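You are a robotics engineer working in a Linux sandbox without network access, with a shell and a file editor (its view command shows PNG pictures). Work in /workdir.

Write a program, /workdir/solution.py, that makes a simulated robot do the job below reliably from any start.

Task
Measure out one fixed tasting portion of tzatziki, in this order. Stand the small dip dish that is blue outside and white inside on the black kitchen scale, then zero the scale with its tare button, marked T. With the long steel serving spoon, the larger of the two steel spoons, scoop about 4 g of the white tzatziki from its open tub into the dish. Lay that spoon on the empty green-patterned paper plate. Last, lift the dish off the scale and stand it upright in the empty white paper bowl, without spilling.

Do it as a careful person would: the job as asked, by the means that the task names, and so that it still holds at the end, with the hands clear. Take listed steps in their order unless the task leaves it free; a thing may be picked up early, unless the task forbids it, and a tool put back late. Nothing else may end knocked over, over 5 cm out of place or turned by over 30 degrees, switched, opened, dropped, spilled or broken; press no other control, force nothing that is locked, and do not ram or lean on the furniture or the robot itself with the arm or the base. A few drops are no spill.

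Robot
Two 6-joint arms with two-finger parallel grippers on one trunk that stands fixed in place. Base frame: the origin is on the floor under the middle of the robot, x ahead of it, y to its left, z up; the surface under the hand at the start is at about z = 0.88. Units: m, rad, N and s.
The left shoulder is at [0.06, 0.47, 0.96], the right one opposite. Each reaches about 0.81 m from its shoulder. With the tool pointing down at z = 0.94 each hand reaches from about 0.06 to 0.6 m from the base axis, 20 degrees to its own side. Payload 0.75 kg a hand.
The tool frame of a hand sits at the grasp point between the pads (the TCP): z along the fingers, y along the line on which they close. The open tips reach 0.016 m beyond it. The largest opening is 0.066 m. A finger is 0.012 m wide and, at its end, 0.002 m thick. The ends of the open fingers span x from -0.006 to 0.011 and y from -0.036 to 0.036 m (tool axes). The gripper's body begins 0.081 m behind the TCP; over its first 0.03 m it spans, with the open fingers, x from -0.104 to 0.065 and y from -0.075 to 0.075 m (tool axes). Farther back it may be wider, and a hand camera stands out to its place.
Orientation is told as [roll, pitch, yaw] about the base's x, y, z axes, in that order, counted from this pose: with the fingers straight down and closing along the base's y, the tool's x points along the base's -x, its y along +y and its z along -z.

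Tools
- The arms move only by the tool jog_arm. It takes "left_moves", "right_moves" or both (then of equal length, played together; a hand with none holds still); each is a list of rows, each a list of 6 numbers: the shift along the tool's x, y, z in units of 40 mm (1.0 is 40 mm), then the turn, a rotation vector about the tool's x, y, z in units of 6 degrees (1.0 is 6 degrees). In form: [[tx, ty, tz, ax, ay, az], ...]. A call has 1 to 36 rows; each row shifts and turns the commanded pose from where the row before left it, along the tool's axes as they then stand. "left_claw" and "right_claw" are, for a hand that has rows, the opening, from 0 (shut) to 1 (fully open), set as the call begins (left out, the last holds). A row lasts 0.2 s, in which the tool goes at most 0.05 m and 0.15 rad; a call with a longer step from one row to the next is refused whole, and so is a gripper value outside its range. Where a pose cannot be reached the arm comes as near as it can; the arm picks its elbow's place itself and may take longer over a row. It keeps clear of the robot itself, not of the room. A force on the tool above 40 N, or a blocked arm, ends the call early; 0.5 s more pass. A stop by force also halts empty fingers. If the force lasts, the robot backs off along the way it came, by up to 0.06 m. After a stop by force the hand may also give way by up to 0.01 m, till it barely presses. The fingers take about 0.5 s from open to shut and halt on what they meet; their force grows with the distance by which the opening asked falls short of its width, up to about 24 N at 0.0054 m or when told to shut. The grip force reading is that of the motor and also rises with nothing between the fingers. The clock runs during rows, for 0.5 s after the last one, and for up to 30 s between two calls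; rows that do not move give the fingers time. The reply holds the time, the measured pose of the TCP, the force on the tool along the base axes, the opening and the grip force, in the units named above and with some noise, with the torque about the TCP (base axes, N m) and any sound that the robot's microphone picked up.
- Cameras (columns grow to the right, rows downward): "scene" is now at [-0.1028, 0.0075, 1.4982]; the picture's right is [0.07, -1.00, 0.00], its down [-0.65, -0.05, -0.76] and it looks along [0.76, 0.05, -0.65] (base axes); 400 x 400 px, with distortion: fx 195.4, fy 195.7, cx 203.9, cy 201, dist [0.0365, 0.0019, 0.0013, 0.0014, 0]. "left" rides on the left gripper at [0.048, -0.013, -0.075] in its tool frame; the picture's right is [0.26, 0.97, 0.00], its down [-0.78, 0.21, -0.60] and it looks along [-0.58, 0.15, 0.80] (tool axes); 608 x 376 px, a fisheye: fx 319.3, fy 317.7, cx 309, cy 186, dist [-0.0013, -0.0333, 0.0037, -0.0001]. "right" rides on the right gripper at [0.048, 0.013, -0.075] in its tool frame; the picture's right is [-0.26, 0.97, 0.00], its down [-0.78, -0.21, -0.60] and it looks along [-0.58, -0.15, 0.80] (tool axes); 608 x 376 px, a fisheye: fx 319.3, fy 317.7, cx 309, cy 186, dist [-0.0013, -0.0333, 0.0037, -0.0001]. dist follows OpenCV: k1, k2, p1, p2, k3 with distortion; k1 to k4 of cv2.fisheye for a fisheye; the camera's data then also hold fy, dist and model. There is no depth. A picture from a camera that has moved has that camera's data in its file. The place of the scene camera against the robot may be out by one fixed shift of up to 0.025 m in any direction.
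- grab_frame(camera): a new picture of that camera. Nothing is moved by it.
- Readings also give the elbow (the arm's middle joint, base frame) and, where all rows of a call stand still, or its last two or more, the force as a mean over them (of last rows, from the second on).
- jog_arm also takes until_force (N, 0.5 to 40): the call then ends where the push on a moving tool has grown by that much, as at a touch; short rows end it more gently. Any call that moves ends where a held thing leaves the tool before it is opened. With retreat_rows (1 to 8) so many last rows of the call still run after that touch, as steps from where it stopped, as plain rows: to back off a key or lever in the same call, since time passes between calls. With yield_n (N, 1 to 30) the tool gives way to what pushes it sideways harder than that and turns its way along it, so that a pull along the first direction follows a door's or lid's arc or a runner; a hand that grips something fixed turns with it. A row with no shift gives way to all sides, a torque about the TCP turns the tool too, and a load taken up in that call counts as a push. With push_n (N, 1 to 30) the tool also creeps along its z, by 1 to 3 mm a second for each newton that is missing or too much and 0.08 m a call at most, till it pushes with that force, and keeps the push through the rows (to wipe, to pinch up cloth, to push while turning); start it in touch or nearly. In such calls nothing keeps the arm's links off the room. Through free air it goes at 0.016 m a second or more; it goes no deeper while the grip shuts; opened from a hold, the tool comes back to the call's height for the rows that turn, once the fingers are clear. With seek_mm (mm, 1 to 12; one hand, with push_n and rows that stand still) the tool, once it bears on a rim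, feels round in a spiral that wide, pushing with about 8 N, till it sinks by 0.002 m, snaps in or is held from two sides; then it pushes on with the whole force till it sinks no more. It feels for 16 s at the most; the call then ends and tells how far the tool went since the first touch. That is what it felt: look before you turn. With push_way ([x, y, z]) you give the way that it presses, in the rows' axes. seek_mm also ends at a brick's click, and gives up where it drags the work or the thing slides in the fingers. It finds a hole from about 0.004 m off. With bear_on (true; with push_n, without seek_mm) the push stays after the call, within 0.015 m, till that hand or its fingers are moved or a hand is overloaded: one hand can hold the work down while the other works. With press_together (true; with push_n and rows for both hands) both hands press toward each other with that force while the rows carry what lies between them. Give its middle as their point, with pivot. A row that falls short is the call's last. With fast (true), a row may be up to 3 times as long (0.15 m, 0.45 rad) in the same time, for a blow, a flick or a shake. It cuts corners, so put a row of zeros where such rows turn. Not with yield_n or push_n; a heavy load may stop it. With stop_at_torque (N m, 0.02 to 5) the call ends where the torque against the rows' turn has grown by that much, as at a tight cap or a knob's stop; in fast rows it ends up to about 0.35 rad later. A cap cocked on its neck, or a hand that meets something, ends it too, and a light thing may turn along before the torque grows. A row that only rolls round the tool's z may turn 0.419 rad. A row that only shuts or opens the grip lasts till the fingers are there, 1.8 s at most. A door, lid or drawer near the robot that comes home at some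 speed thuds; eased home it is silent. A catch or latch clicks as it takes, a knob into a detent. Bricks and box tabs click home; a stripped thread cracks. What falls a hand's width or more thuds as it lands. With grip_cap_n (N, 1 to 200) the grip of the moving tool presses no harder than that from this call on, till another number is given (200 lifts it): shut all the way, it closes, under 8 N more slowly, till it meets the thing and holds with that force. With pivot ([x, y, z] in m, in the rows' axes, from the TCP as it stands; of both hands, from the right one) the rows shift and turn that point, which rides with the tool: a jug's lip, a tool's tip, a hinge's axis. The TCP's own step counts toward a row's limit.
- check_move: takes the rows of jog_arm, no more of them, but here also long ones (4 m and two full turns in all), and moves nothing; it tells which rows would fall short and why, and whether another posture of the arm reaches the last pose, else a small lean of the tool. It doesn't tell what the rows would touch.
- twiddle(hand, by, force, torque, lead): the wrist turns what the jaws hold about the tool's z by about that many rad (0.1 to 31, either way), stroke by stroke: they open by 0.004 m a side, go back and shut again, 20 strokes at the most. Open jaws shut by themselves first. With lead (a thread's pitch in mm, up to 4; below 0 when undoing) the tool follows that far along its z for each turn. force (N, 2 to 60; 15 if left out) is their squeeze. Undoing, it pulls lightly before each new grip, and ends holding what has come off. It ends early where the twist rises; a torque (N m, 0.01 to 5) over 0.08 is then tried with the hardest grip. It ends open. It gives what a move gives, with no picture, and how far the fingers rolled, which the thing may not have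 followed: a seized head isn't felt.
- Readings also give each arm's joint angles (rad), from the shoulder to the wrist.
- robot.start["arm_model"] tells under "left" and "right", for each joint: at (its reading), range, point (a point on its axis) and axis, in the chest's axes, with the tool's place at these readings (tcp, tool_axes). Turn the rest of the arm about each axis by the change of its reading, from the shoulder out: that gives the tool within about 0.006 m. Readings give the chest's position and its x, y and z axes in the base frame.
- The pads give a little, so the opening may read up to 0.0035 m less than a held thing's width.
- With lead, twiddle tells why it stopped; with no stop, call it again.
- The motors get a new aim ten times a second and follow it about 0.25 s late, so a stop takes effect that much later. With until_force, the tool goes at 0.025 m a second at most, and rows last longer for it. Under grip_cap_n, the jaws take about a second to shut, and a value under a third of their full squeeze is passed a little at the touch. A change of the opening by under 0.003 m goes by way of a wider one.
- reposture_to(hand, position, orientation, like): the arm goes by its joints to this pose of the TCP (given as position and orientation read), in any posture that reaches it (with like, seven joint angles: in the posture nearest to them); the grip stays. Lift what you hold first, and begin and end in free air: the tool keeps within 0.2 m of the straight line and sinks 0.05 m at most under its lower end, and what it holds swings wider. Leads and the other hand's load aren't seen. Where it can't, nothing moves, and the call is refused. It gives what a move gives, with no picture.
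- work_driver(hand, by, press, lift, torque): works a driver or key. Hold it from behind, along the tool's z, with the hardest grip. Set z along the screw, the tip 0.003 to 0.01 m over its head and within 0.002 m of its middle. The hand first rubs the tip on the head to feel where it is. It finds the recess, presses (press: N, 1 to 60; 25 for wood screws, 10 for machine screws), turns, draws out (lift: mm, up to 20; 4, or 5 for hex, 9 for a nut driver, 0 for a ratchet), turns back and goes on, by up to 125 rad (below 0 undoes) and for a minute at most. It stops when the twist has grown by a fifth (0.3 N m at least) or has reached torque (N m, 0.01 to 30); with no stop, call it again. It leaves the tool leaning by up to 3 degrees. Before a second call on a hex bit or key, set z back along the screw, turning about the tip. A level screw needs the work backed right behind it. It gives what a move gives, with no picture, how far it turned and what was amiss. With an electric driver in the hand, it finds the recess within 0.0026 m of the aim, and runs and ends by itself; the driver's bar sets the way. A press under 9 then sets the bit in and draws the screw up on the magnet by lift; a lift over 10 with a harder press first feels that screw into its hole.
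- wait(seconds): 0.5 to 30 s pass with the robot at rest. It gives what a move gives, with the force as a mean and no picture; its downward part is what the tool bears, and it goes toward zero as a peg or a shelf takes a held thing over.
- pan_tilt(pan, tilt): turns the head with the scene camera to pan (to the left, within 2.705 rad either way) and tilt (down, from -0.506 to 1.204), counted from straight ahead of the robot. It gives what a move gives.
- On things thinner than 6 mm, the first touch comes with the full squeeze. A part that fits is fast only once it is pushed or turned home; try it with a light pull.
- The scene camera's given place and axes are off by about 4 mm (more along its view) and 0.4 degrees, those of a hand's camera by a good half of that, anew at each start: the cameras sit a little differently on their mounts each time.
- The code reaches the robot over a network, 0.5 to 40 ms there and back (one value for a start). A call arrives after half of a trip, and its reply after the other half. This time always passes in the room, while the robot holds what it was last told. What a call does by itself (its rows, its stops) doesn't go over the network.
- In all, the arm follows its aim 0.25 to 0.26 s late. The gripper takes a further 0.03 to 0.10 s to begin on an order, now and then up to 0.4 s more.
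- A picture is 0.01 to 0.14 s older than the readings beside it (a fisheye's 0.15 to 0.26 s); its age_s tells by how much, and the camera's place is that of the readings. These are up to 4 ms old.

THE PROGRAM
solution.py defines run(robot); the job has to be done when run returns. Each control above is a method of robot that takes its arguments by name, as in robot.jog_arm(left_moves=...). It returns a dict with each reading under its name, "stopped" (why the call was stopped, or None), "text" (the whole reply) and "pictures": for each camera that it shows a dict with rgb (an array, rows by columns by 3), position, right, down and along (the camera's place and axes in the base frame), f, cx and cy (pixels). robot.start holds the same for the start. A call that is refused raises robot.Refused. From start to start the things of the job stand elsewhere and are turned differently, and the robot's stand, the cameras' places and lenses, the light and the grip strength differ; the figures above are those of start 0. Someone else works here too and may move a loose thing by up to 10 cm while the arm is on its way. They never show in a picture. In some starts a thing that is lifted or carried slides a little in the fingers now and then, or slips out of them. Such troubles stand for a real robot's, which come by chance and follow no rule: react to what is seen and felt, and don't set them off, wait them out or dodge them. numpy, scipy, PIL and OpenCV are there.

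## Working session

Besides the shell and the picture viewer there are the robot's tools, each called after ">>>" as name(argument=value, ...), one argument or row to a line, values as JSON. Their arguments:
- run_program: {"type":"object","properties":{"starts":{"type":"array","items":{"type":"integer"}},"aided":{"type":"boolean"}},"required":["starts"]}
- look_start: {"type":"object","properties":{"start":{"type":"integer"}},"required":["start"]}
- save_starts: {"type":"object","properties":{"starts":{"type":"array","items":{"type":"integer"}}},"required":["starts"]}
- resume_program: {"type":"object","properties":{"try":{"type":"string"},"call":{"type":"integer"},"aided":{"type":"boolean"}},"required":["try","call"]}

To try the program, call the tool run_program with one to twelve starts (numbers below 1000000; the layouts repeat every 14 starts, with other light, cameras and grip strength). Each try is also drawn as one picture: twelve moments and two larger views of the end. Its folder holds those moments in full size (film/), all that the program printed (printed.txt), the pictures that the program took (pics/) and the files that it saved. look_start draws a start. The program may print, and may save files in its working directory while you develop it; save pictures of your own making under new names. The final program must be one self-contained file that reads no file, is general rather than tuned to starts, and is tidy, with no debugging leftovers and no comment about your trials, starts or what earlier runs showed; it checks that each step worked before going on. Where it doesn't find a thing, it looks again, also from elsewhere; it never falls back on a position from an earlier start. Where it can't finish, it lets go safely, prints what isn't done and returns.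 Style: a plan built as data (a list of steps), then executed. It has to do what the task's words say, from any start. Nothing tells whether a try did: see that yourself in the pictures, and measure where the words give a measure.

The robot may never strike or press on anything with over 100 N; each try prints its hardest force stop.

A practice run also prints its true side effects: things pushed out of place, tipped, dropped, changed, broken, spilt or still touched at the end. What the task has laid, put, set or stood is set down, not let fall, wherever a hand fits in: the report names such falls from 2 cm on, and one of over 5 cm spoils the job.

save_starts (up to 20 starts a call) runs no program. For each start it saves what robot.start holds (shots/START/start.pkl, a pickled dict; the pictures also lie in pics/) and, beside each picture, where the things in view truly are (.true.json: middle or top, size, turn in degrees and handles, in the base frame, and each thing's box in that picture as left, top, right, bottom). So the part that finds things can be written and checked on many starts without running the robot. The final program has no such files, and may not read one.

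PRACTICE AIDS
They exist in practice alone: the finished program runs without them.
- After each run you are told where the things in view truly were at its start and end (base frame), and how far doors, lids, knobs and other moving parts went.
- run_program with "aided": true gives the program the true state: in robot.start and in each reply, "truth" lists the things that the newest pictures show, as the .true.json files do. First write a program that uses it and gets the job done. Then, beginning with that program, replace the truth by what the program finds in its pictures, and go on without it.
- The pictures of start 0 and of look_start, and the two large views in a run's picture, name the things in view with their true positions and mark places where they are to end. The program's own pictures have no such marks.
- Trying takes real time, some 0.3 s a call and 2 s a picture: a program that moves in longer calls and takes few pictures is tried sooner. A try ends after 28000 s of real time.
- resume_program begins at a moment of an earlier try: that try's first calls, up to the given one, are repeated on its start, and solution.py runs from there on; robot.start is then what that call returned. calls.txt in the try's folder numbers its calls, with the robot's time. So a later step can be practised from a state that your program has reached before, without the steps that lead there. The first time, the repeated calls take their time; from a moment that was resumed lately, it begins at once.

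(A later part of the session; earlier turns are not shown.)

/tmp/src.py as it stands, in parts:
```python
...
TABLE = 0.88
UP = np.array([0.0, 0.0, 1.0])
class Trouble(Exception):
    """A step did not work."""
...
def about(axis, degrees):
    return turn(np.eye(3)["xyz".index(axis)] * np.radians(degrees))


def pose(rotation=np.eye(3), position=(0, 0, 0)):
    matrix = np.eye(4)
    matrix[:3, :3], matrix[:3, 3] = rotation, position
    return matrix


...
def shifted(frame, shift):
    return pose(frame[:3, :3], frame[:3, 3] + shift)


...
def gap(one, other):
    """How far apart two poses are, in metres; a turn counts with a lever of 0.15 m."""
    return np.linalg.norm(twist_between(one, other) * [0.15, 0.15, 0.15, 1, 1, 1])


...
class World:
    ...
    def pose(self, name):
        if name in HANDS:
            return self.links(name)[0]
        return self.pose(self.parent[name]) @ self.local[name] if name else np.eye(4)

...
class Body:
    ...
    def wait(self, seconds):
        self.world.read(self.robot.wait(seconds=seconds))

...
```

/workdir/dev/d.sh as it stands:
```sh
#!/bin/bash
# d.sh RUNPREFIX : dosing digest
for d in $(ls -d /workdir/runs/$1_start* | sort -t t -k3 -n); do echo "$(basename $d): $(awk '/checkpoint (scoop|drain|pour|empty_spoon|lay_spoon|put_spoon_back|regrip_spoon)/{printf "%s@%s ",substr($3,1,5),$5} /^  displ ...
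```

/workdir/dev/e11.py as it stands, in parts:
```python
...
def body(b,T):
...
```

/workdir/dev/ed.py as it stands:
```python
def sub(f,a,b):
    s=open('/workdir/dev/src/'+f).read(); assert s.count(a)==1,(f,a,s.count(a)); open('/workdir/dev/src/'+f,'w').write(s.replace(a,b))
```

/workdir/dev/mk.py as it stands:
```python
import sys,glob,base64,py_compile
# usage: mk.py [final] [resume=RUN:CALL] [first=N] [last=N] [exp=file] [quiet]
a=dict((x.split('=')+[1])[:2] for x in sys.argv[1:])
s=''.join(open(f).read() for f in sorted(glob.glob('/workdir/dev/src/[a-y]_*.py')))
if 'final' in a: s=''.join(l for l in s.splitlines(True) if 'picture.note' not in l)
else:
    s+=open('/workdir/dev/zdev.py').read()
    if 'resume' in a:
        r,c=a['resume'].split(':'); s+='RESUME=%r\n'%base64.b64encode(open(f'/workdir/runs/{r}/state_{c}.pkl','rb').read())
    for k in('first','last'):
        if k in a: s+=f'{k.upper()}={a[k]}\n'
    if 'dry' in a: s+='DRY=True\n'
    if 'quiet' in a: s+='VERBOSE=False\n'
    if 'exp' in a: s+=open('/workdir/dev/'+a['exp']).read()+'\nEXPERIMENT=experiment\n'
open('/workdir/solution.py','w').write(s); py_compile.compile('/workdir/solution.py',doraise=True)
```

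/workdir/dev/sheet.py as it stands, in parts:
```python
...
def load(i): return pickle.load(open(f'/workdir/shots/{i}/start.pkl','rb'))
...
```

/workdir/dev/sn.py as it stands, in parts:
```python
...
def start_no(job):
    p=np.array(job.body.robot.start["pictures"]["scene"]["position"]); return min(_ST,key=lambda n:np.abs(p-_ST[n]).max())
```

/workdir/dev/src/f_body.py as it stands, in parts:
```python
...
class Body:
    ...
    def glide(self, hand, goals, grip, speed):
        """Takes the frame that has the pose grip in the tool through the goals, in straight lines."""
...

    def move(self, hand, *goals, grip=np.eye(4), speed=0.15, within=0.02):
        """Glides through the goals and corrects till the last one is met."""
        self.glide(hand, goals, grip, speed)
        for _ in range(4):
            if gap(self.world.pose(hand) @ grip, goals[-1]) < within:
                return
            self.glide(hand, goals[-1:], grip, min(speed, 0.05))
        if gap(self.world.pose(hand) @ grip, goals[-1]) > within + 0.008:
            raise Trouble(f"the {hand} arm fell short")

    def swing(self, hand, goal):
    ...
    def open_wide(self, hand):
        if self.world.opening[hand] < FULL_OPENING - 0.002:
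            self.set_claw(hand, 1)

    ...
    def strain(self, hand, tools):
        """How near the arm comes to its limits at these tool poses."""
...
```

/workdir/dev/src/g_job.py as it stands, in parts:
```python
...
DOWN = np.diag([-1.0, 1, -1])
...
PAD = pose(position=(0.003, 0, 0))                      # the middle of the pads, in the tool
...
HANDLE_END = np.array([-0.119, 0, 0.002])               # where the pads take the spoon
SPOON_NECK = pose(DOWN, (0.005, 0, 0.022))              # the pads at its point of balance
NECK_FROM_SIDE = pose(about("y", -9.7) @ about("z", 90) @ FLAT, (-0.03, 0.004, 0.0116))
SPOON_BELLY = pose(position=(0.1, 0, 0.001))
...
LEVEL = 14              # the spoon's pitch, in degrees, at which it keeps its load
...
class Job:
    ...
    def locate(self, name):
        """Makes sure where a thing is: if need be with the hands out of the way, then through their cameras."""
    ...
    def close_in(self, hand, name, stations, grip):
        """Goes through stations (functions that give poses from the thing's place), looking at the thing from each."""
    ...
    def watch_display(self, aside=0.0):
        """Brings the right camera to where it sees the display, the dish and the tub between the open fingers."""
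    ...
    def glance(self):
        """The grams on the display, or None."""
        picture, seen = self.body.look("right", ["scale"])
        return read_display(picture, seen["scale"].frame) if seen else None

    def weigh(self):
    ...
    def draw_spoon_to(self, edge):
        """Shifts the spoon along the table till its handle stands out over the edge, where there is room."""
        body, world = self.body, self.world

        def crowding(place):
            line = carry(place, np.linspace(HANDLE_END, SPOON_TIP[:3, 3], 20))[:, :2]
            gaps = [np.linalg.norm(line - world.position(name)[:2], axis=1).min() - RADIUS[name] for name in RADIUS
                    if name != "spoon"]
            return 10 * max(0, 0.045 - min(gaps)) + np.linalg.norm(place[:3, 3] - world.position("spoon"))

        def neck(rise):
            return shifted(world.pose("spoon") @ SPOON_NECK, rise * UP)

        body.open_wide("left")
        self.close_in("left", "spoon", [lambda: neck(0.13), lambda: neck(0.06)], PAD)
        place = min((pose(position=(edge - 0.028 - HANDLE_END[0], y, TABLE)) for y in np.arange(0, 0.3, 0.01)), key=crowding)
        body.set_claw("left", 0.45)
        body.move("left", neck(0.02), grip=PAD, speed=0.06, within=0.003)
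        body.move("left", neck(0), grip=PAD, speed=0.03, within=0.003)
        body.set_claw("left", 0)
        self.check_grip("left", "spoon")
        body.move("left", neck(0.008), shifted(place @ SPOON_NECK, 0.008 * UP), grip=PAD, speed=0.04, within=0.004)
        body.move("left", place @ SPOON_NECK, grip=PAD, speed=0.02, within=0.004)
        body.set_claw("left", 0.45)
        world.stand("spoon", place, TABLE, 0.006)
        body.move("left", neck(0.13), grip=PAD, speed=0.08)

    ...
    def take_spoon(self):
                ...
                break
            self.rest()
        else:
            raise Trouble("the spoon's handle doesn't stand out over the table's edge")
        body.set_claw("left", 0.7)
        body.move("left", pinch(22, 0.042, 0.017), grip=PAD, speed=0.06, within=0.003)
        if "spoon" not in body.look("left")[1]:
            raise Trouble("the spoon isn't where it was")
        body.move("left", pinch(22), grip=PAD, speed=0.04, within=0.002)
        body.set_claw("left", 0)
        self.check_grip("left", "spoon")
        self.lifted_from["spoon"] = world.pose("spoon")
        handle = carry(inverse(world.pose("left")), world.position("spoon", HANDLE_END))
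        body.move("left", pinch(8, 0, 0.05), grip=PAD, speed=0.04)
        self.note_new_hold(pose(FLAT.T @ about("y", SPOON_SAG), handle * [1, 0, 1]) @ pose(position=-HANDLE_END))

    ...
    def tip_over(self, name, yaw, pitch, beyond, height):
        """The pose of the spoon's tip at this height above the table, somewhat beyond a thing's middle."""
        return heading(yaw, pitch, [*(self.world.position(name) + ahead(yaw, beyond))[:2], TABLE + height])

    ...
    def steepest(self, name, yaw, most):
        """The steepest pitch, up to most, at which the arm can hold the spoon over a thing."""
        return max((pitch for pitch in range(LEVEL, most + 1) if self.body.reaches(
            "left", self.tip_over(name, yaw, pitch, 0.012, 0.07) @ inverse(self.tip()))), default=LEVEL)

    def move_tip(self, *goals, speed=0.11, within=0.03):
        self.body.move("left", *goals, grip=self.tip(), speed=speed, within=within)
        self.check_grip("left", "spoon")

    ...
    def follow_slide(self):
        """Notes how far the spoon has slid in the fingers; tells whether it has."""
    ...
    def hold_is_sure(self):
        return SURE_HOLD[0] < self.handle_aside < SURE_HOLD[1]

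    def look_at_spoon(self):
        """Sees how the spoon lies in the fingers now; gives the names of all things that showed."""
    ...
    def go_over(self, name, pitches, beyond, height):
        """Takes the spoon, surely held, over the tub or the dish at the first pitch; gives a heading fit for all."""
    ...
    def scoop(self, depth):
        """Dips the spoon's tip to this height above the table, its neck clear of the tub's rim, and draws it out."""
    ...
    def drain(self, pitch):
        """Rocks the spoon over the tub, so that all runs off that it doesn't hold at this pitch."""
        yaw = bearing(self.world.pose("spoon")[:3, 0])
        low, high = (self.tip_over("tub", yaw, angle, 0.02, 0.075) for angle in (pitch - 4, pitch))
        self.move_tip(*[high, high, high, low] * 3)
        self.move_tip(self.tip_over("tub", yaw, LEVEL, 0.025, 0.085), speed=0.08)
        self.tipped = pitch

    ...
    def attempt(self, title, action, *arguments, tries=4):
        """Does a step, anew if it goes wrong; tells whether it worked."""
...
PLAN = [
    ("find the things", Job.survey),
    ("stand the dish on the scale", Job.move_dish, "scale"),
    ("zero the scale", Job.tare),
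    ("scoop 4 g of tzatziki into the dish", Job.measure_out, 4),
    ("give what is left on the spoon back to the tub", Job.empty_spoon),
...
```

>>> run_program(
  starts=[11],
  aided=true,
)

```text
start 11: the program ran to its end; ended at 29 s after 25 calls; force stops 0; side effects: none; picture: runs/062_start11/film.png
truly, at the start (base frame, m): dip dish middle [0.283, -0.212, 0.895], turned 88.0 degrees; kitchen scale pan top [0.498, -0.25, 0.898], turned -90.0 degrees; kitchen scale tare button middle [0.394, -0.305, 0.899], slid to -0.0 (shut 0.0, open 0.002); serving spoon middle [0.315, 0.033, 0.89], turned 0.0 degrees; tzatziki tub middle [0.559, -0.077, 0.914], turned 178.0 degrees; paper plate middle [0.37, 0.277, 0.891], turned 17.0 degrees; paper bowl middle [0.31, -0.39, 0.901], turned -90.0 degrees; kitchen scale middle [0.48, -0.25, 0.889], turned -90.0 degrees; tzatziki tub lid middle [0.7, 0.0, 0.885], turned -90.0 degrees
truly, at the end (base frame, m): dip dish middle [0.283, -0.212, 0.895], turned 88.0 degrees; kitchen scale pan top [0.498, -0.25, 0.898], turned -90.0 degrees; serving spoon middle [0.315, 0.033, 0.89], turned 0.0 degrees; tzatziki tub middle [0.559, -0.077, 0.914], turned 178.0 degrees; paper plate middle [0.37, 0.277, 0.891], turned 17.0 degrees; paper bowl middle [0.31, -0.39, 0.901], turned -90.0 degrees; kitchen scale middle [0.48, -0.25, 0.889], turned -90.0 degrees
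truly, parts that move: kitchen scale tare button slides from 0 (shut) to 2 (open) mm: -0 at the start, -0 to -0 on the way, -0 at the end
.....................................................................................................................................................................................................................................................................................................................................................................................................................................................................................................................................................................................................................................................................................................................................................................................................................................................................................................................................................................................................................................................................................................................................................................................................................................................................................................................................................................................................................................................................................................................................................................................................................................................................................................................................................................................................................................................................................................................................................................................................................................................................................................................................................................................................................................................................................................................................................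..............................................................................................................................................................................................................................................
```

```bash
cd /workdir/dev; sed -E 's/ +/ /g; s/\[ /[/g' /workdir/runs/062_start11/printed.txt | grep -v '^\.\.\.' | tail -22 | cut -c1-260; ls /workdir/runs/062_start11/pics | tail -4 | tr '\n' ' '; python3 -c "
import cv2,glob,numpy as np
S=sorted(glob.glob('/workdir/runs/062_start11/pics/*_scene.png'))[-1];L=sorted(glob.glob('/workdir/runs/062_start11/pics/*_left.png'))[-1]
F=sorted(glob.glob('/workdir/runs/062_start11/film/*'));print(F[-3:])
a=cv2.resize(cv2.imread(S),(752,752));b=cv2.imread(L);c=cv2.resize(cv2.imread(F[-1]),(608,376))
cv2.imwrite('/workdir/view/a.png',np.hstack([a,np.vstack([b,c])]))"
```

```text
 m c14 left n1 to[150.1 37. 947.1] miss[0.9 1.6 4.3][-0. -0.2 0.2] w66.0 F[1.6, -2.2, 4.0]
 L7 c15 t21 left bowl:0.64 tub:0.89 dish:1.00([-0.3 -0.9 -0.2] tilt0/0) scale:0.71 spoon:0.89(tip[0.2 0.7 1.2] yaw0.4 pitch-0.0/0)
 q [102.2 29.3 95.4 -62.9 86.3 39.7] elbow [0.018, 0.2759, 1.1919] T [-0.06, 0.2, -0.26]
 lag 16 left [-1.1 -0.3 0.2 0.3 -1.1 7.9] [-0. 0.8 0.3 0.3 -0.4 -0.1] F [1.4, 0.1, 3.7] ["left joints allow a turn about the tool's z of: [3.665, -2.269]"]
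 q [101.6 35.4 96.3 -63. 82.9 45.8] elbow [0.015, 0.2519, 1.1699] T [0.11, -0.29, 0.2]
 lag 17 left [-0.9 -0.5 0.1 -1.4 -2. 8.7] [-0.2 0.7 0.4 0.2 -0.8 -0. ] F [-0.5, -1.2, 5.0] ["left joints allow a turn about the tool's z of: [1.047, -2.269]"]
 m c17 left n1 to[153. 37.3 899.2] miss[-0. -0.2 -0.2][0.1 0.1 0.1] w46.1 F[-0.5, -1.2, 5.0]
 L8 c18 t24 left bowl:0.56 tub:0.84 dish:0.93([-0.2 -0.9 -0.3] tilt0/0) [scale 1.0] spoon:0.89(tip[0.3 0.6 0.9] yaw0.3 pitch0.0/0)
 q [97.6 36.7 97.7 -65.8 79. 47. ] elbow [0.03, 0.2449, 1.165] T [0.16, -0.14, 0.3]
 lag 19 left [-0.9 -0.5 -0. -12.4 -4.4 11.9] [0. 0. 0. 0. 0. 0.] F [-2.0, -1.5, 5.2] ["left hand out of reach, approached as far as the arm can: row 5 (row 5: the arm would meet the robot's body; short by 0.004 m and 0.0 rad)", "left joints allow a turn about 
 q [97.5 36.7 97.7 -65.8 79. 47. ] elbow [0.03, 0.2449, 1.165] T [0.12, -0.16, 0.3]
 lag 20 left [-0.7 0.2 0.1 -12. -3.3 8.2] [0. 0. 0. 0. 0. 0.] F [-1.5, -0.7, 5.0] ["left hand out of reach, approached as far as the arm can: row 1 (row 1: the arm would meet the robot's body; short by 0.008 m and 0.0 rad)", "left joints allow a turn about the
 q [97.5 36.7 97.8 -65.8 78.9 47. ] elbow [0.03, 0.2449, 1.165] T [0.16, -0.15, 0.28]
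 lag 21 left [-0.6 0.3 -0. -12. -3. 7.6] [0. 0. 0. 0. 0. 0.] F [-2.4, -2.0, 4.9] ["left hand out of reach, approached as far as the arm can: row 1 (row 1: the arm would meet the robot's body; short by 0.007 m and 0.0 rad)", "left joints allow a turn about the 
 q [97.5 36.7 97.8 -65.8 78.9 47. ] elbow [0.03, 0.2449, 1.165] T [0.11, -0.12, 0.28]
 lag 22 left [-0.6 0.3 -0. -12.1 -3. 7.6] [0. 0. 0. 0. 0. 0.] F [-2.0, -1.0, 4.4] ["left hand out of reach, approached as far as the arm can: row 1 (row 1: the arm would meet the robot's body; short by 0.008 m and 0.0 rad)", "left joints allow a turn about the
 q [97.5 36.7 97.8 -65.9 78.9 47. ] elbow [0.03, 0.2449, 1.165] T [0.15, -0.08, 0.28]
 lag 23 left [-0.6 0.2 -0.1 -11.9 -3.3 7.9] [0. 0. 0. 0. 0. 0.] F [0.1, 0.0, 4.5] ["left hand out of reach, approached as far as the arm can: row 1 (row 1: the arm would meet the robot's body; short by 0.008 m and 0.0 rad)", "left joints allow a turn about the
TROUBLE the left arm fell short
 L9 c24 t29 scene plate:1.00 bowl:1.00 tub:0.91 dish:1.00([-0.2 -1. -0.3] tilt0/0) scale:0.86 spoon:0.80(tip[0.3 0.6 0.9] yaw0.3 pitch0.0/0)
 L10 c25 t29 left [bowl 0.6] tub:0.80 dish:0.68([-0.1 -1. -0.3] tilt0/0) [scale 0.9] spoon:0.84(tip[0.5 0.4 0.6] yaw0.3 pitch0.1/0)
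END real 51
027_scene.json 027_scene.png 028_left.json 028_left.png ['/workdir/runs/062_start11/film/09_29s.png', '/workdir/runs/062_start11/film/10_29s.png', '/workdir/runs/062_start11/film/11_29s.png']
```

View /workdir/view/a.png

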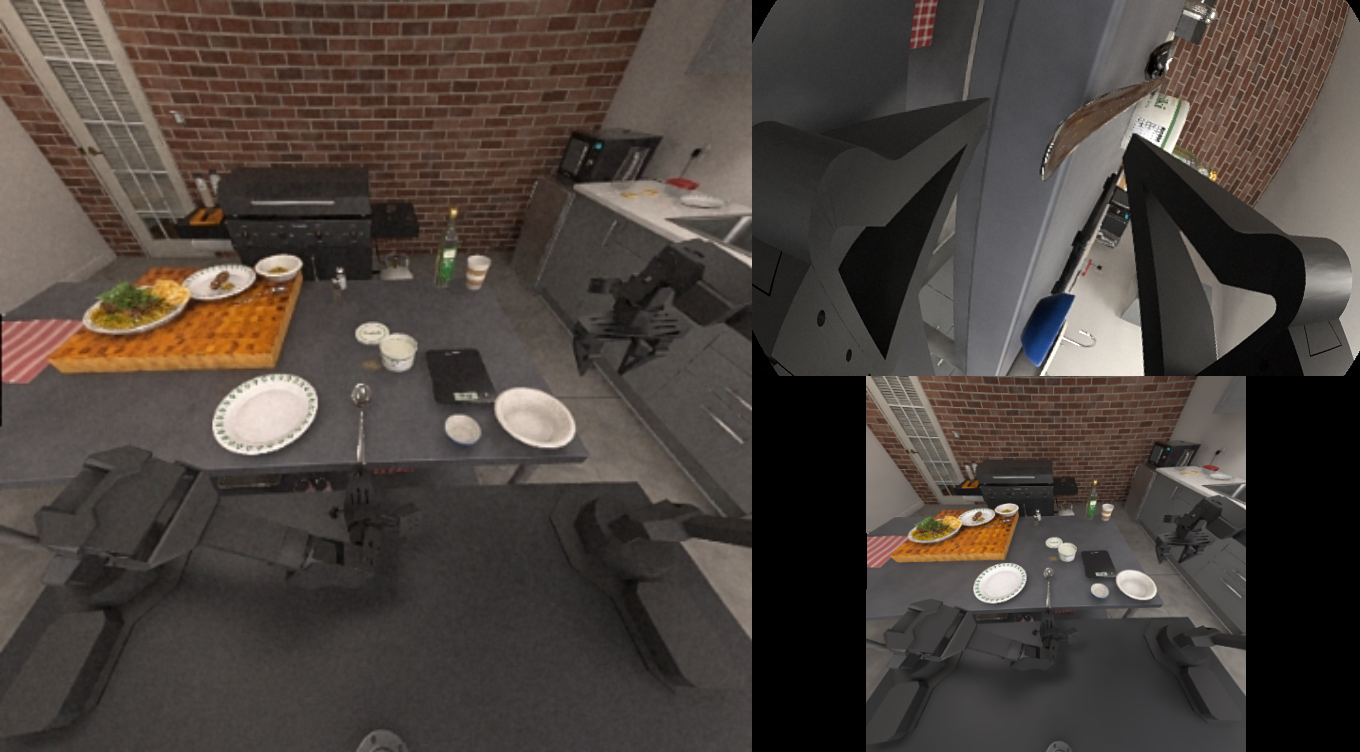

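```bash
cd /workdir/dev; cat > e1.py <<'EOF'
from ed import sub
sub('f_body.py','''    def move(self, hand, *goals, grip=np.eye(4), speed=0.15, within=0.02):
        """Glides through the goals and corrects till the last one is met."""
        self.glide(hand, goals, grip, speed)
        for _ in range(4):
            if gap(self.world.pose(hand) @ grip, goals[-1]) < within:
                return
            self.glide(hand, goals[-1:], grip, min(speed, 0.05))
        if gap(self.world.pose(hand) @ grip, goals[-1]) > within + 0.008:
            raise Trouble(f"the {hand} arm fell short")
''','''    def approach(self, hand, goals, grip, speed, within):
        """Glides through the goals and corrects till the last one is met; gives the gap that is left."""
        self.glide(hand, goals, grip, speed)
        for _ in range(4):
            if gap(self.world.pose(hand) @ grip, goals[-1]) < within:
                break
            self.glide(hand, goals[-1:], grip, min(speed, 0.05))
        return gap(self.world.pose(hand) @ grip, goals[-1])

    def move(self, hand, *goals, grip=np.eye(4), speed=0.15, within=0.02):
        if self.approach(hand, goals, grip, speed, within) > within + 0.008:
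            raise Trouble(f"the {hand} arm fell short")
''')
sub('g_job.py','''        body.move("left", pinch(22), grip=PAD, speed=0.04, within=0.002)
''','''        # The robot keeps the hand off its own deck, so the pads may have to meet above the handle and lift it.
        if all(body.approach("left", [pinch(22) @ pose(position=(0, above, 0))], PAD, 0.04, 0.002) > 0.0035
               for above in (0, 0.005, 0.01, 0.014)):
            raise Trouble("the left hand doesn't get to the spoon's handle")
''')
sub('g_job.py','''SPOON_NECK = pose(DOWN, (0.005, 0, 0.022))              # the pads at its point of balance
''','''SPOON_NECK = (0.005, 0, 0.022)                          # its point of balance
''')
sub('g_job.py','''        def neck(rise):
            return shifted(world.pose("spoon") @ SPOON_NECK, rise * UP)

        body.open_wide("left")
        self.close_in("left", "spoon", [lambda: neck(0.13), lambda: neck(0.06)], PAD)
        place = min((pose(position=(edge - 0.028 - HANDLE_END[0], y, TABLE)) for y in np.arange(0, 0.3, 0.01)), key=crowding)
''','''        def awkwardness(pinch):
            return body.strain("left", [shifted(world.pose("spoon") @ pinch, 0.06 * UP), place @ pinch]) + pinch[0, 2] ** 2

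        def neck(rise):
            return shifted(world.pose("spoon") @ pinch, rise * UP)

        place = min((pose(position=(edge - 0.028 - HANDLE_END[0], y, TABLE)) for y in np.arange(0.02, 0.3, 0.01)),
                    key=crowding)
        pinch = min((pose(about("y", lean) @ about("z", flip) @ DOWN, SPOON_NECK)
                     for lean in range(-36, 37, 12) for flip in (0, 180)), key=awkwardness)
        body.open_wide("left")
        self.close_in("left", "spoon", [lambda: neck(0.13), lambda: neck(0.06)], PAD)
''')
sub('g_job.py','''shifted(place @ SPOON_NECK, 0.008 * UP)''','''shifted(place @ pinch, 0.008 * UP)''')
sub('g_job.py','''body.move("left", place @ SPOON_NECK,''','''body.move("left", place @ pinch,''')
EOF
python3 e1.py; ./d.sh 055 | cut -c1-420
```

```text
055_start1: 0 <Trying to scoop 4 g of tzatziki into the dish: the spoon isn't where it was.> (h-3.5) 0 scoop@108 drain@123 pour@125 0 (h0.5) 0 (h7.0) put_s@161 (h-3.0) 0 pour@199 0 (h-5.5) 0 0 0 0 2 (h-3.0) 4 (h-7.0) put_s@234 (h-3.0) 5 empty@270 lay_s@278 1789s
055_start2: 0 (h-2.0) 0 scoop@69 drain@84 pour@86 0 0 0 0 0 (h0.0) 0 0 3 4 empty@130 (h3.0) lay_s@138 1159s
055_start5: 0 (h-3.0) 0 scoop@62 drain@77 pour@79 0 3 3 drain@102 pour@104 (h5.0) 3 3 4 6 empty@129 lay_s@137 <Trying to lay the spoon on the plate: the left arm didn't finish its move (stopped in row 10 (left hand): the held thing left the > lay_s@153 1351s
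055_start8: 0 (h-1.5) 0 scoop@65 (h1.0) drain@80 pour@82 (h7.0) put_s@83 (h-3.5) 0 0 0 (h-1.0) 0 0 0 0 0 2 3 4 empty@158 lay_s@166 (h7.0) 1135s
055_start9: 0 (h-1.5) 0 scoop@66 drain@80 pour@82 0 0 2 2 2 4 4 empty@116 lay_s@124 (h9.5) 831s
055_start12: 0 (h-1.5) 0 scoop@73 drain@87 pour@89 0 0 0 2 2 3 (h7.5) put_s@124 (h-3.5) 3 drain@159 pour@161 (h-1.0) (h3.0) 3 4 (h8.5) put_s@183 (h-2.5) 4 empty@218 lay_s@226 (h7.0) 1263s
055_start13: 0 (h-1.5) 0 scoop@69 drain@83 pour@85 0 0 0 0 0 0 0 2 4 5 empty@128 lay_s@137 1044s
055_start14: 0 (h-3.5) 0 scoop@66 (h0.5) drain@80 pour@82 5 5 empty@115 lay_s@124 (h3.0) 799s
055_start17: 0 (h-2.5) 0 scoop@77 drain@91 pour@93 0 2 2 3 4 empty@122 lay_s@130 1213s
055_start18: 0 (h-5.0) 0 scoop@74 (h-3.0) drain@88 pour@90 0 0 2 2 3 4 empty@124 lay_s@132 (h4.0) 821s
```

```bash
cd /workdir/runs; for d in $(ls -d 0[2-5]*_start*); do n=$(grep -c -E "display [1-9]" $d/printed.txt 2>/dev/null); if [ "$n" -gt 0 ] && [[ $d != 055* ]]; then echo "$d: $(awk '/checkpoint (scoop|drain|pour)/{printf "%s ",substr($3,1,2)} /^  display/{printf "%s ",$2}' $d/printed.txt | cut -c1-150)"; fi; done | tail -70
```

```text
020_start1: 86 0 
027_start0: 86 0 sc po 0 0 0 0 0 0 0 0 0 0 0 0 
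027_start1: 86 0 sc po 0 0 0 0 0 0 0 0 0 0 0 0 
039_start10: 0 0 sc dr po 0 0 0 2 3 3 dr po 3 4 5 
039_start11: 0 0 sc dr po 0 0 2 2 4 4 
039_start4: 0 0 sc dr po 0 0 0 2 2 3 4 
039_start5: 0 0 sc dr po 0 2 3 5 
039_start6: 0 0 sc dr po 0 0 0 0 2 4 4 
039_start7: 0 0 sc dr po 0 0 0 0 0 2 3 4 
047_start12: 0 sc dr po 0 0 0 0 0 0 0 0 0 0 0 0 0 0 0 3 3 3 3 7 6 
047_start13: 0 sc dr po 0 0 0 2 2 2 2 0 4 8 6 
047_start14: 0 sc dr po 0 0 0 0 0 0 0 0 0 0 0 0 0 0 0 0 0 0 0 0 0 0 0 0 0 0 0 0 0 0 2 2 3 4 5 None None 7 7 
047_start15: 0 sc dr po 0 0 2 3 3 4 4 0 4 6 7 
047_start16: 0 sc dr po 0 0 0 2 2 0 3 0 3 7 None 6 
047_start17: 0 sc dr po 0 0 0 0 0 0 0 0 0 0 0 0 2 2 2 0 2 3 3 4 4 6 5 
047_start18: 0 sc dr po 0 0 0 0 2 0 2 2 2 0 2 4 4 4 4 4 4 6 8 
047_start8: 0 sc dr po 0 0 0 0 0 0 0 0 0 0 0 0 2 0 3 3 3 None 4 5 5 6 6 
047_start9: 0 sc dr po 0 2 2 2 2 2 2 3 3 3 3 3 4 4 4 4 5 6 8 
```

```bash
cd /workdir/dev; python3 -c "
import pickle
L=pickle.load(open('/workdir/runs/055_start5/log.pkl','rb'))
for l in L[::-1]:
    if 'display' in l:
        for k,v in l['truth'].items(): print(k,{a:b for a,b in v.items() if a not in('box','name')})
        break
" | cut -c1-330; cat src/e_display.py; cat w8.py
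```

```text
dip dish {'centre': [0.509, -0.153, 0.913], 'size': [0.085, 0.083, 0.03], 'yaw': 167.0, 'tilt': 0, 'foot_top_z': [0.898, 0.928]}
kitchen scale pan {'top': [0.498, -0.15, 0.898], 'size': [0.146, 0.14], 'yaw': -90.0}
kitchen scale tare button {'centre': [0.394, -0.205, 0.899], 'handles': [[0.394, -0.205, 0.901]], 'moves': 'slides', 'axis': [0.0, 0.0, -1.0], 'now': -0.0, 'shut_open': [0.0, 0.002]}
serving spoon {'centre': [0.451, 0.106, 0.993], 'size': [0.268, 0.057, 0.021], 'yaw': -20.0, 'tilt': 14, 'foot_top_z': [0.949, 1.037], 'handles': [[0.417, 0.118, 1.001]]}
tzatziki tub {'centre': [0.552, 0.069, 0.914], 'size': [0.11, 0.11, 0.067], 'yaw': -179.0, 'tilt': 0, 'foot_top_z': [0.88, 0.947]}
paper plate {'centre': [0.366, 0.341, 0.891], 'size': [0.256, 0.256, 0.023], 'yaw': -87.0, 'tilt': 0, 'foot_top_z': [0.88, 0.903]}
paper bowl {'centre': [0.31, -0.29, 0.901], 'size': [0.179, 0.179, 0.042], 'yaw': -90.0, 'tilt': 0, 'foot_top_z': [0.88, 0.922]}
kitchen scale {'centre': [0.48, -0.15, 0.889], 'size': [0.17, 0.22, 0.018], 'yaw': -90.0, 'tilt': 0, 'foot_top_z': [0.88, 0.898]}
tzatziki tub lid {'centre': [0.7, 0.1, 0.885], 'size': [0.118, 0.118, 0.01], 'yaw': -90.0, 'tilt': 0, 'foot_top_z': [0.88, 0.889]}


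# ---------------------------------------------------------------- the scale's display

GLYPHS = {  # strokes, in thirds of a mm from the top middle of a character's place
    "0": [[(0, 10), (6, 12), (10, 20), (11, 29), (10, 38), (6, 46), (0, 48), (-6, 46), (-10, 38), (-11, 29),
           (-10, 20), (-6, 12), (0, 10)]],
    "1": [[(-9, 17), (1, 10), (1, 47)], [(-10, 48), (12, 48)]],
    "2": [[(-10, 18), (-7, 12), (0, 10), (7, 12), (10, 19), (7, 27), (-7, 39), (-11, 48), (12, 48)]],
    "3": [[(-10, 17), (-7, 12), (0, 10), (7, 12), (10, 19), (6, 26), (-2, 28), (7, 30), (11, 38), (7, 46), (0, 48),
           (-8, 46), (-11, 41)]],
    "4": [[(7, 48), (7, 10), (4, 10), (-13, 38), (14, 38)]],
    "5": [[(10, 10), (-8, 10), (-9, 28), (1, 24), (8, 27), (11, 36), (8, 45), (0, 48), (-8, 46), (-11, 41)]],
    "6": [[(9, 15), (6, 11), (0, 10), (-7, 14), (-10, 28), (-8, 43), (0, 48), (8, 44), (11, 36), (8, 27), (1, 25),
           (-9, 30)]],
    "7": [[(-12, 10), (11, 10), (11, 13), (2, 27), (-2, 38), (-3, 48)]],
    "8": [[(0, 28), (-7, 26), (-10, 19), (-7, 12), (0, 10), (7, 12), (10, 19), (7, 26), (0, 28), (-8, 31), (-11, 38),
           (-8, 46), (0, 48), (8, 46), (11, 38), (8, 31), (0, 28)]],
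    "9": [[(-9, 43), (-6, 47), (0, 48), (7, 44), (10, 30), (8, 15), (0, 10), (-8, 14), (-11, 22), (-8, 31), (-1, 33),
           (9, 28)]],
    "g": [[(11, 21), (11, 52), (8, 60), (0, 62), (-9, 58)],
          [(10, 27), (0, 20), (-8, 23), (-12, 34), (-8, 45), (0, 48), (10, 41)]],
}


def ink(levels, blur):
    levels = cv2.GaussianBlur(np.float32(levels), (0, 0), blur)
    return cv2.resize(levels - cv2.GaussianBlur(levels, (0, 0), 10), None, fx=0.5, fy=0.5)


def lettering(grams):
    page, digits = np.full((72, 180), 255, np.uint8), str(grams)
    left = 78 - 17.5 * len(digits)
    for i, character in enumerate(digits + "g"):
        strokes = [np.int32(2 * (np.array(stroke) + (left + 35 * i + 20 * (character == "g"), 0)))
                   for stroke in GLYPHS[character]]
        cv2.polylines(page, strokes, False, 0, 7, cv2.LINE_AA, 1)
    return ink(page, 2.5)[2:-2, 7:-7]


def read_display(picture, frame):
    """The grams shown by the scale that has this pose in the camera, or None if they aren't clear."""
    across, upward = np.meshgrid(np.linspace(30, -30, 180), np.linspace(12, -12, 72))
    pixels = picture.pixels(carry(frame, np.dstack([upward - 85.6, across, 0 * across + 17.7]) / 1000))
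    if picture.free[picture.cells(pixels[:, 20:-20])].mean() < 0.9:
        return None
    levels = picture.sample(np.float32(picture.data["rgb"]).mean(2), pixels)
    shown = np.pad(ink(levels[3:-3, 6:-6], 1), ((4, 4), (0, 0)))
    matches = [cv2.matchTemplate(shown, lettering(grams), cv2.TM_CCOEFF_NORMED).max() for grams in range(100)]
    second, best = np.argsort(matches)[-2:]
    picture.note = levels, best, matches[best], second, matches[second]
    return int(best) if matches[best] > 0.75 and matches[best] - matches[second] > 0.008 else None
import sys,pickle,cv2,numpy as np
from fit import sheet
ims=[]
for run,idx in eval(sys.argv[1]):
    L=pickle.load(open(f'/workdir/runs/{run}/log.pkl','rb'))
    for i in idx:
        if i<0: i=[k for k,r in enumerate(L) if r['view']=='scene'][i]
        r=L[i]; im=r['data']['rgb']
        if r['view']=='scene': im=cv2.resize(im[110:204,110:262],None,fx=4,fy=4,interpolation=cv2.INTER_CUBIC)
        im=im.copy(); cv2.putText(im,f"{run} {i} t{r['time']:.0f}",(5,20),0,.6,(255,255,0),2); ims.append(im)
sheet(ims,3 if len(ims)>4 else 2,'a.png')
```

```bash
cd /workdir/dev; cat > w9.py <<'EOF'
import sys,pickle,cv2,numpy as np
ims=[]
for run in sys.argv[1].split(','):
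    L=pickle.load(open(f'/workdir/runs/{run}/log.pkl','rb'))
    for i,r in enumerate(L):
        if r.get('display') and r['time']>float(sys.argv[2]):
            im=np.array(r['data']['rgb'])[0:170,170:400]; im=cv2.resize(im,None,fx=1.3,fy=1.3,interpolation=cv2.INTER_CUBIC)
            cv2.putText(im,f"{run[4:]} t{r['time']:.0f} {r['display'][1]}g",(5,15),0,.5,(255,255,0),1); ims.append(im)
ims=ims[:20]
while len(ims)%5: ims.append(0*ims[0])
cv2.imwrite('/workdir/view/a.png',np.vstack([np.hstack(ims[i:i+5]) for i in range(0,len(ims),5)])[...,::-1])
EOF
python3 w9.py 055_start14,055_start5,055_start17 95
```

```text
(no output)
```

View /workdir/view/a.png

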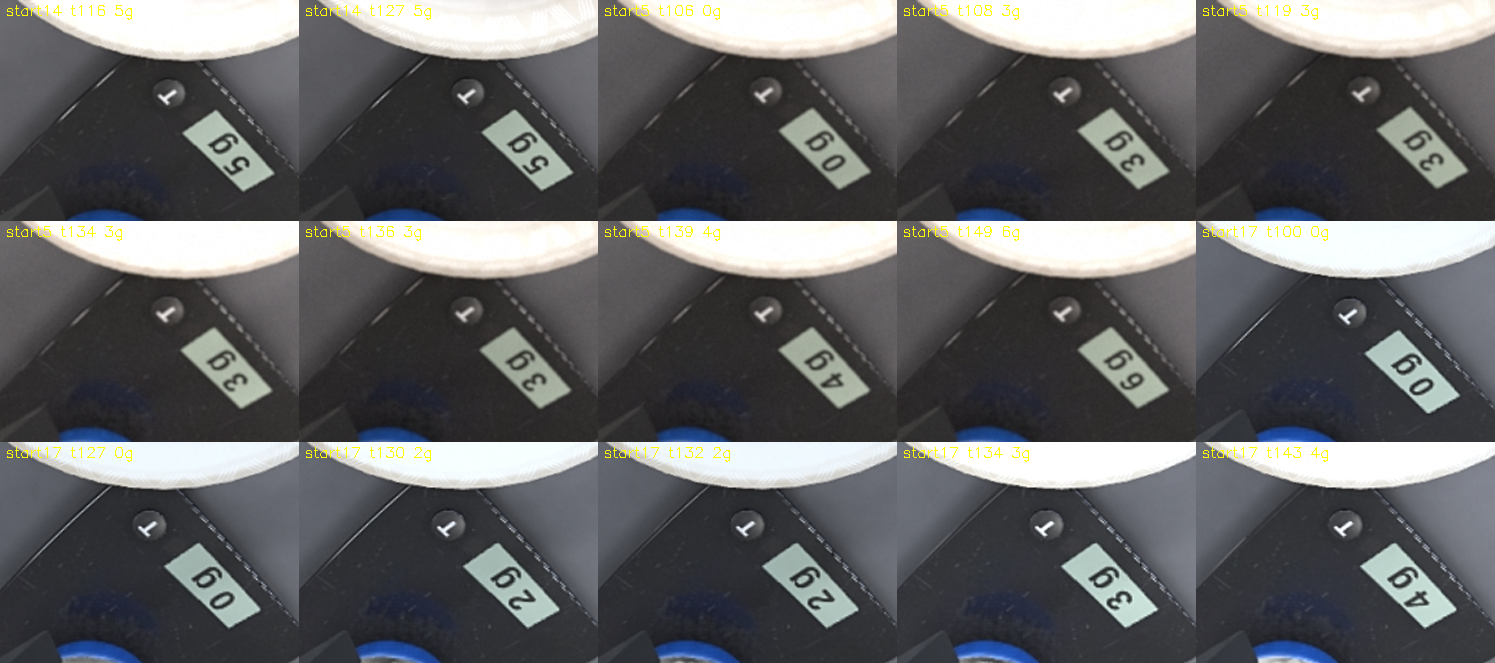

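```bash
cd /workdir/dev; sed -i 's/\[0:170,170:400\]/[150:376,100:380]/; s/fx=1.3,fy=1.3/fx=1.1,fy=1.1/' w9.py; python3 w9.py 055_start14,055_start5,055_start17 95
```

```text
(no output)
```

View /workdir/view/a.png

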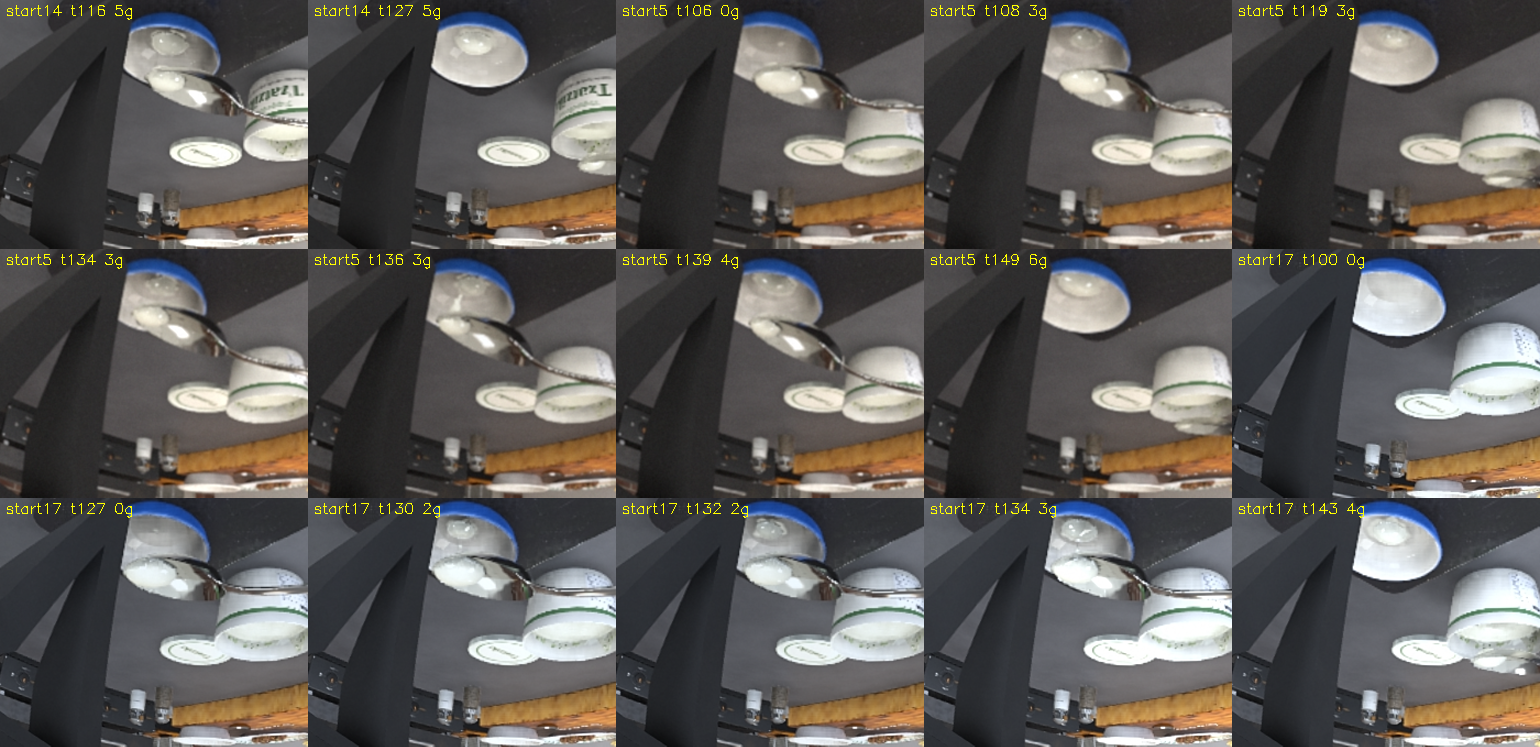

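```bash
cd /workdir/dev; cat > x5_body.py <<'EOF'
VAR={'A':(3,7,.75),'B':(1,12,.75),'C':(3,12,.4)}
def experiment(job):
    global VERBOSE
    VERBOSE=False
    w,b=job.world,job.body; n=start_no(job)
    kind={1:'A',2:'B',5:'C',8:'A',9:'B',12:'C',13:'A',14:'B',18:'C',11:'A',10:'B',3:'C'}[n]; hold,back,stride=VAR[kind]
    for step in PLAN[:3]: job.attempt(*step)
    job.attempt('take',Job.take_spoon); job.locate('tub'); job.watch_display()
    S=dict(pulses=0,grams=0,depth=.029)
    def pour(target):
        yaw=job.go_over('dish',(LEVEL,38),.012,.072); steep=job.steepest('dish',yaw,48); shown=S['grams']; log=''
        while shown<target and job.hold_is_sure() and job.tipped is not None and S['pulses']<46:
            low,high=(job.tip_over('dish',yaw,min(job.tipped,steep)-k,.012,.068) for k in (back,0))
            job.move_tip(*[high]*hold,low); g1=job.glance(); S['pulses']+=1
            log+=' %.1f:%s'%(job.tipped,g1)
            if g1 is not None and g1>shown: b.wait(1); g2=job.glance(); log+='/%s'%g2
            shown=max(shown,g1 or 0)
            if shown<target:
                job.tipped+=stride if shown>0 else 1.2
                if job.tipped>steep+3: job.tipped=None
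                if job.follow_slide(): job.look_at_spoon(); log+=' slid'
        job.move_tip(job.tip_over('dish',yaw,LEVEL,.02,.08),speed=.06)
        job.go_over('tub',(LEVEL,35),.025,.085); b.wait(1); g=job.weigh()
        print('X',n,kind,'from',S['grams'],log,'=>',g); S['grams']=g
    def body(job):
        while S['pulses']<46 and _time.time()-_T0<3000:
            if job.tipped is None:
                job.scoop(S['depth']); S['depth']-=.002; job.drain(24); job.tipped=22.5; print('X scoop'); pour(S['grams']+3)
            else: pour(S['grams']+1)
    job.attempt('dose',body)
    for step in PLAN[4:6]: job.attempt(*step)
EOF
cat sn.py x5_body.py > x5.py; python3 mk.py exp=x5.py
```

```text
(no output)
```

>>> run_program(
  starts=[1,2,3,5,8,9,10,11,12,13,14,18],
  aided=true,
)

```text
start 1: the program ran to its end; ended at 598 s after 606 calls; force stops 0; side effects: none; picture: runs/063_start1/film.png
truly, at the start (base frame, m): dip dish middle [0.302, -0.028, 0.895], turned 179.0 degrees; kitchen scale pan top [0.498, -0.15, 0.898], turned -90.0 degrees; kitchen scale tare button middle [0.394, -0.205, 0.899], slid to -0.0 (shut 0.0, open 0.002); serving spoon middle [0.315, 0.133, 0.89], turned 0.0 degrees; tzatziki tub middle [0.496, 0.02, 0.914], turned 97.0 degrees; paper plate middle [0.371, 0.425, 0.891], turned -17.0 degrees; paper bowl middle [0.31, -0.29, 0.901], turned -90.0 degrees; kitchen scale middle [0.48, -0.15, 0.889], turned -90.0 degrees
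truly, at the end (base frame, m): dip dish middle [0.506, -0.149, 0.913], turned 178.0 degrees; kitchen scale pan top [0.498, -0.15, 0.898], turned -90.0 degrees; kitchen scale tare button middle [0.394, -0.205, 0.899], slid to -0.0 (shut 0.0, open 0.002); serving spoon middle [0.342, 0.401, 0.903], turned 41.0 degrees; tzatziki tub middle [0.496, 0.02, 0.914], turned 97.0 degrees; paper plate middle [0.373, 0.428, 0.891], turned -17.0 degrees; paper bowl middle [0.31, -0.29, 0.901], turned -90.0 degrees; kitchen scale middle [0.48, -0.15, 0.889], turned -90.0 degrees
truly, parts that move: kitchen scale tare button slides from 0 (shut) to 2 (open) mm: -0 at the start, -0 to 1.6 on the way, -0 at the end
....................................................................................................................................................................................................................................................................................................................................................................................................................................................................................................................................................................................................................................................................................................................................................................................................................................................................................................................................................................................................................................................................................................................................................................................................................................................................................................................................................................................................................................................................................................................................................................................................................................................................................................................................................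...............................................................................................................................................................................................................................................................................................................................................................................................................................................................................................................................................................................................................................................................................................................................................................................................................................................

start 2: the program ran to its end; ended at 456 s after 420 calls; force stops 0; side effects: none; picture: runs/063_start2/film.png
truly, at the start (base frame, m): dip dish middle [0.287, -0.058, 0.895], turned 33.0 degrees; kitchen scale pan top [0.498, -0.2, 0.898], turned -90.0 degrees; kitchen scale tare button middle [0.394, -0.255, 0.899], slid to -0.0 (shut 0.0, open 0.002); serving spoon middle [0.315, 0.083, 0.89], turned 0.0 degrees; tzatziki tub middle [0.536, 0.029, 0.914], turned 83.0 degrees; paper plate middle [0.383, 0.314, 0.891], turned -82.0 degrees; paper bowl middle [0.31, -0.34, 0.901], turned -90.0 degrees; kitchen scale middle [0.48, -0.2, 0.889], turned -90.0 degrees
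truly, at the end (base frame, m): dip dish middle [0.496, -0.195, 0.913], turned 31.0 degrees; kitchen scale pan top [0.498, -0.2, 0.898], turned -90.0 degrees; kitchen scale tare button middle [0.394, -0.255, 0.899], slid to -0.0 (shut 0.0, open 0.002); serving spoon middle [0.346, 0.298, 0.903], turned 28.0 degrees; tzatziki tub middle [0.536, 0.029, 0.914], turned 83.0 degrees; paper plate middle [0.385, 0.315, 0.891], turned -83.0 degrees; paper bowl middle [0.31, -0.34, 0.901], turned -90.0 degrees; kitchen scale middle [0.48, -0.2, 0.889], turned -90.0 degrees
truly, parts that move: kitchen scale tare button slides from 0 (shut) to 2 (open) mm: -0 at the start, -0 to 2 on the way, -0 at the end
........................................................................................................................................................................................................................................................................................................................................................................................................................................................................................................................................................................................................................................................................................................................................................................................................................................................................................................................................................................................................................................................................................................................................................................................................................................................................................................................................................................................................................................................................................................................................................................................................................................................................................................................................................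...........................................................................................................................................................................................................................................................................................................................................................................................................................................................................................................................................................................................................................................................................................................................................................................................................................................

start 3: the program ran to its end; ended at 417 s after 408 calls; force stops 0; side effects: none; picture: runs/063_start3/film.png
truly, at the start (base frame, m): dip dish middle [0.268, 0.035, 0.895], turned -114.0 degrees; kitchen scale pan top [0.498, -0.1, 0.898], turned -90.0 degrees; kitchen scale tare button middle [0.394, -0.155, 0.899], slid to -0.0 (shut 0.0, open 0.002); serving spoon middle [0.315, 0.183, 0.89], turned 0.0 degrees; tzatziki tub middle [0.51, 0.067, 0.914], turned -167.0 degrees; paper plate middle [0.396, 0.373, 0.891], turned -178.0 degrees; paper bowl middle [0.31, -0.24, 0.901], turned -90.0 degrees; kitchen scale middle [0.48, -0.1, 0.889], turned -90.0 degrees; tzatziki tub lid middle [0.7, 0.15, 0.885], turned -90.0 degrees
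truly, at the end (base frame, m): dip dish middle [0.497, -0.1, 0.913], turned -123.0 degrees; kitchen scale pan top [0.498, -0.1, 0.898], turned -90.0 degrees; kitchen scale tare button middle [0.394, -0.155, 0.899], slid to -0.0 (shut 0.0, open 0.002); serving spoon middle [0.362, 0.358, 0.903], turned 32.0 degrees; tzatziki tub middle [0.51, 0.067, 0.914], turned -167.0 degrees; paper plate middle [0.404, 0.378, 0.891], turned -179.0 degrees; paper bowl middle [0.31, -0.24, 0.901], turned -90.0 degrees; kitchen scale middle [0.48, -0.1, 0.889], turned -90.0 degrees
truly, parts that move: kitchen scale tare button slides from 0 (shut) to 2 (open) mm: -0 at the start, -0 to 2 on the way, -0 at the end
......................................................................................................................................................................................................................................................................................................................................................................................................................................................................................................................................................................................................................................................................................................................................................................................................................................................................................................................................................................................................................................................................................................................................................................................................................................................................................................................................................................................................................................................................................................................................................................................................................................................................................................................................................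.............................................................................................................................................................................................................................................................................................................................................................................................................................................................................................................................................................................................................................................................................................................................................................................................................................................

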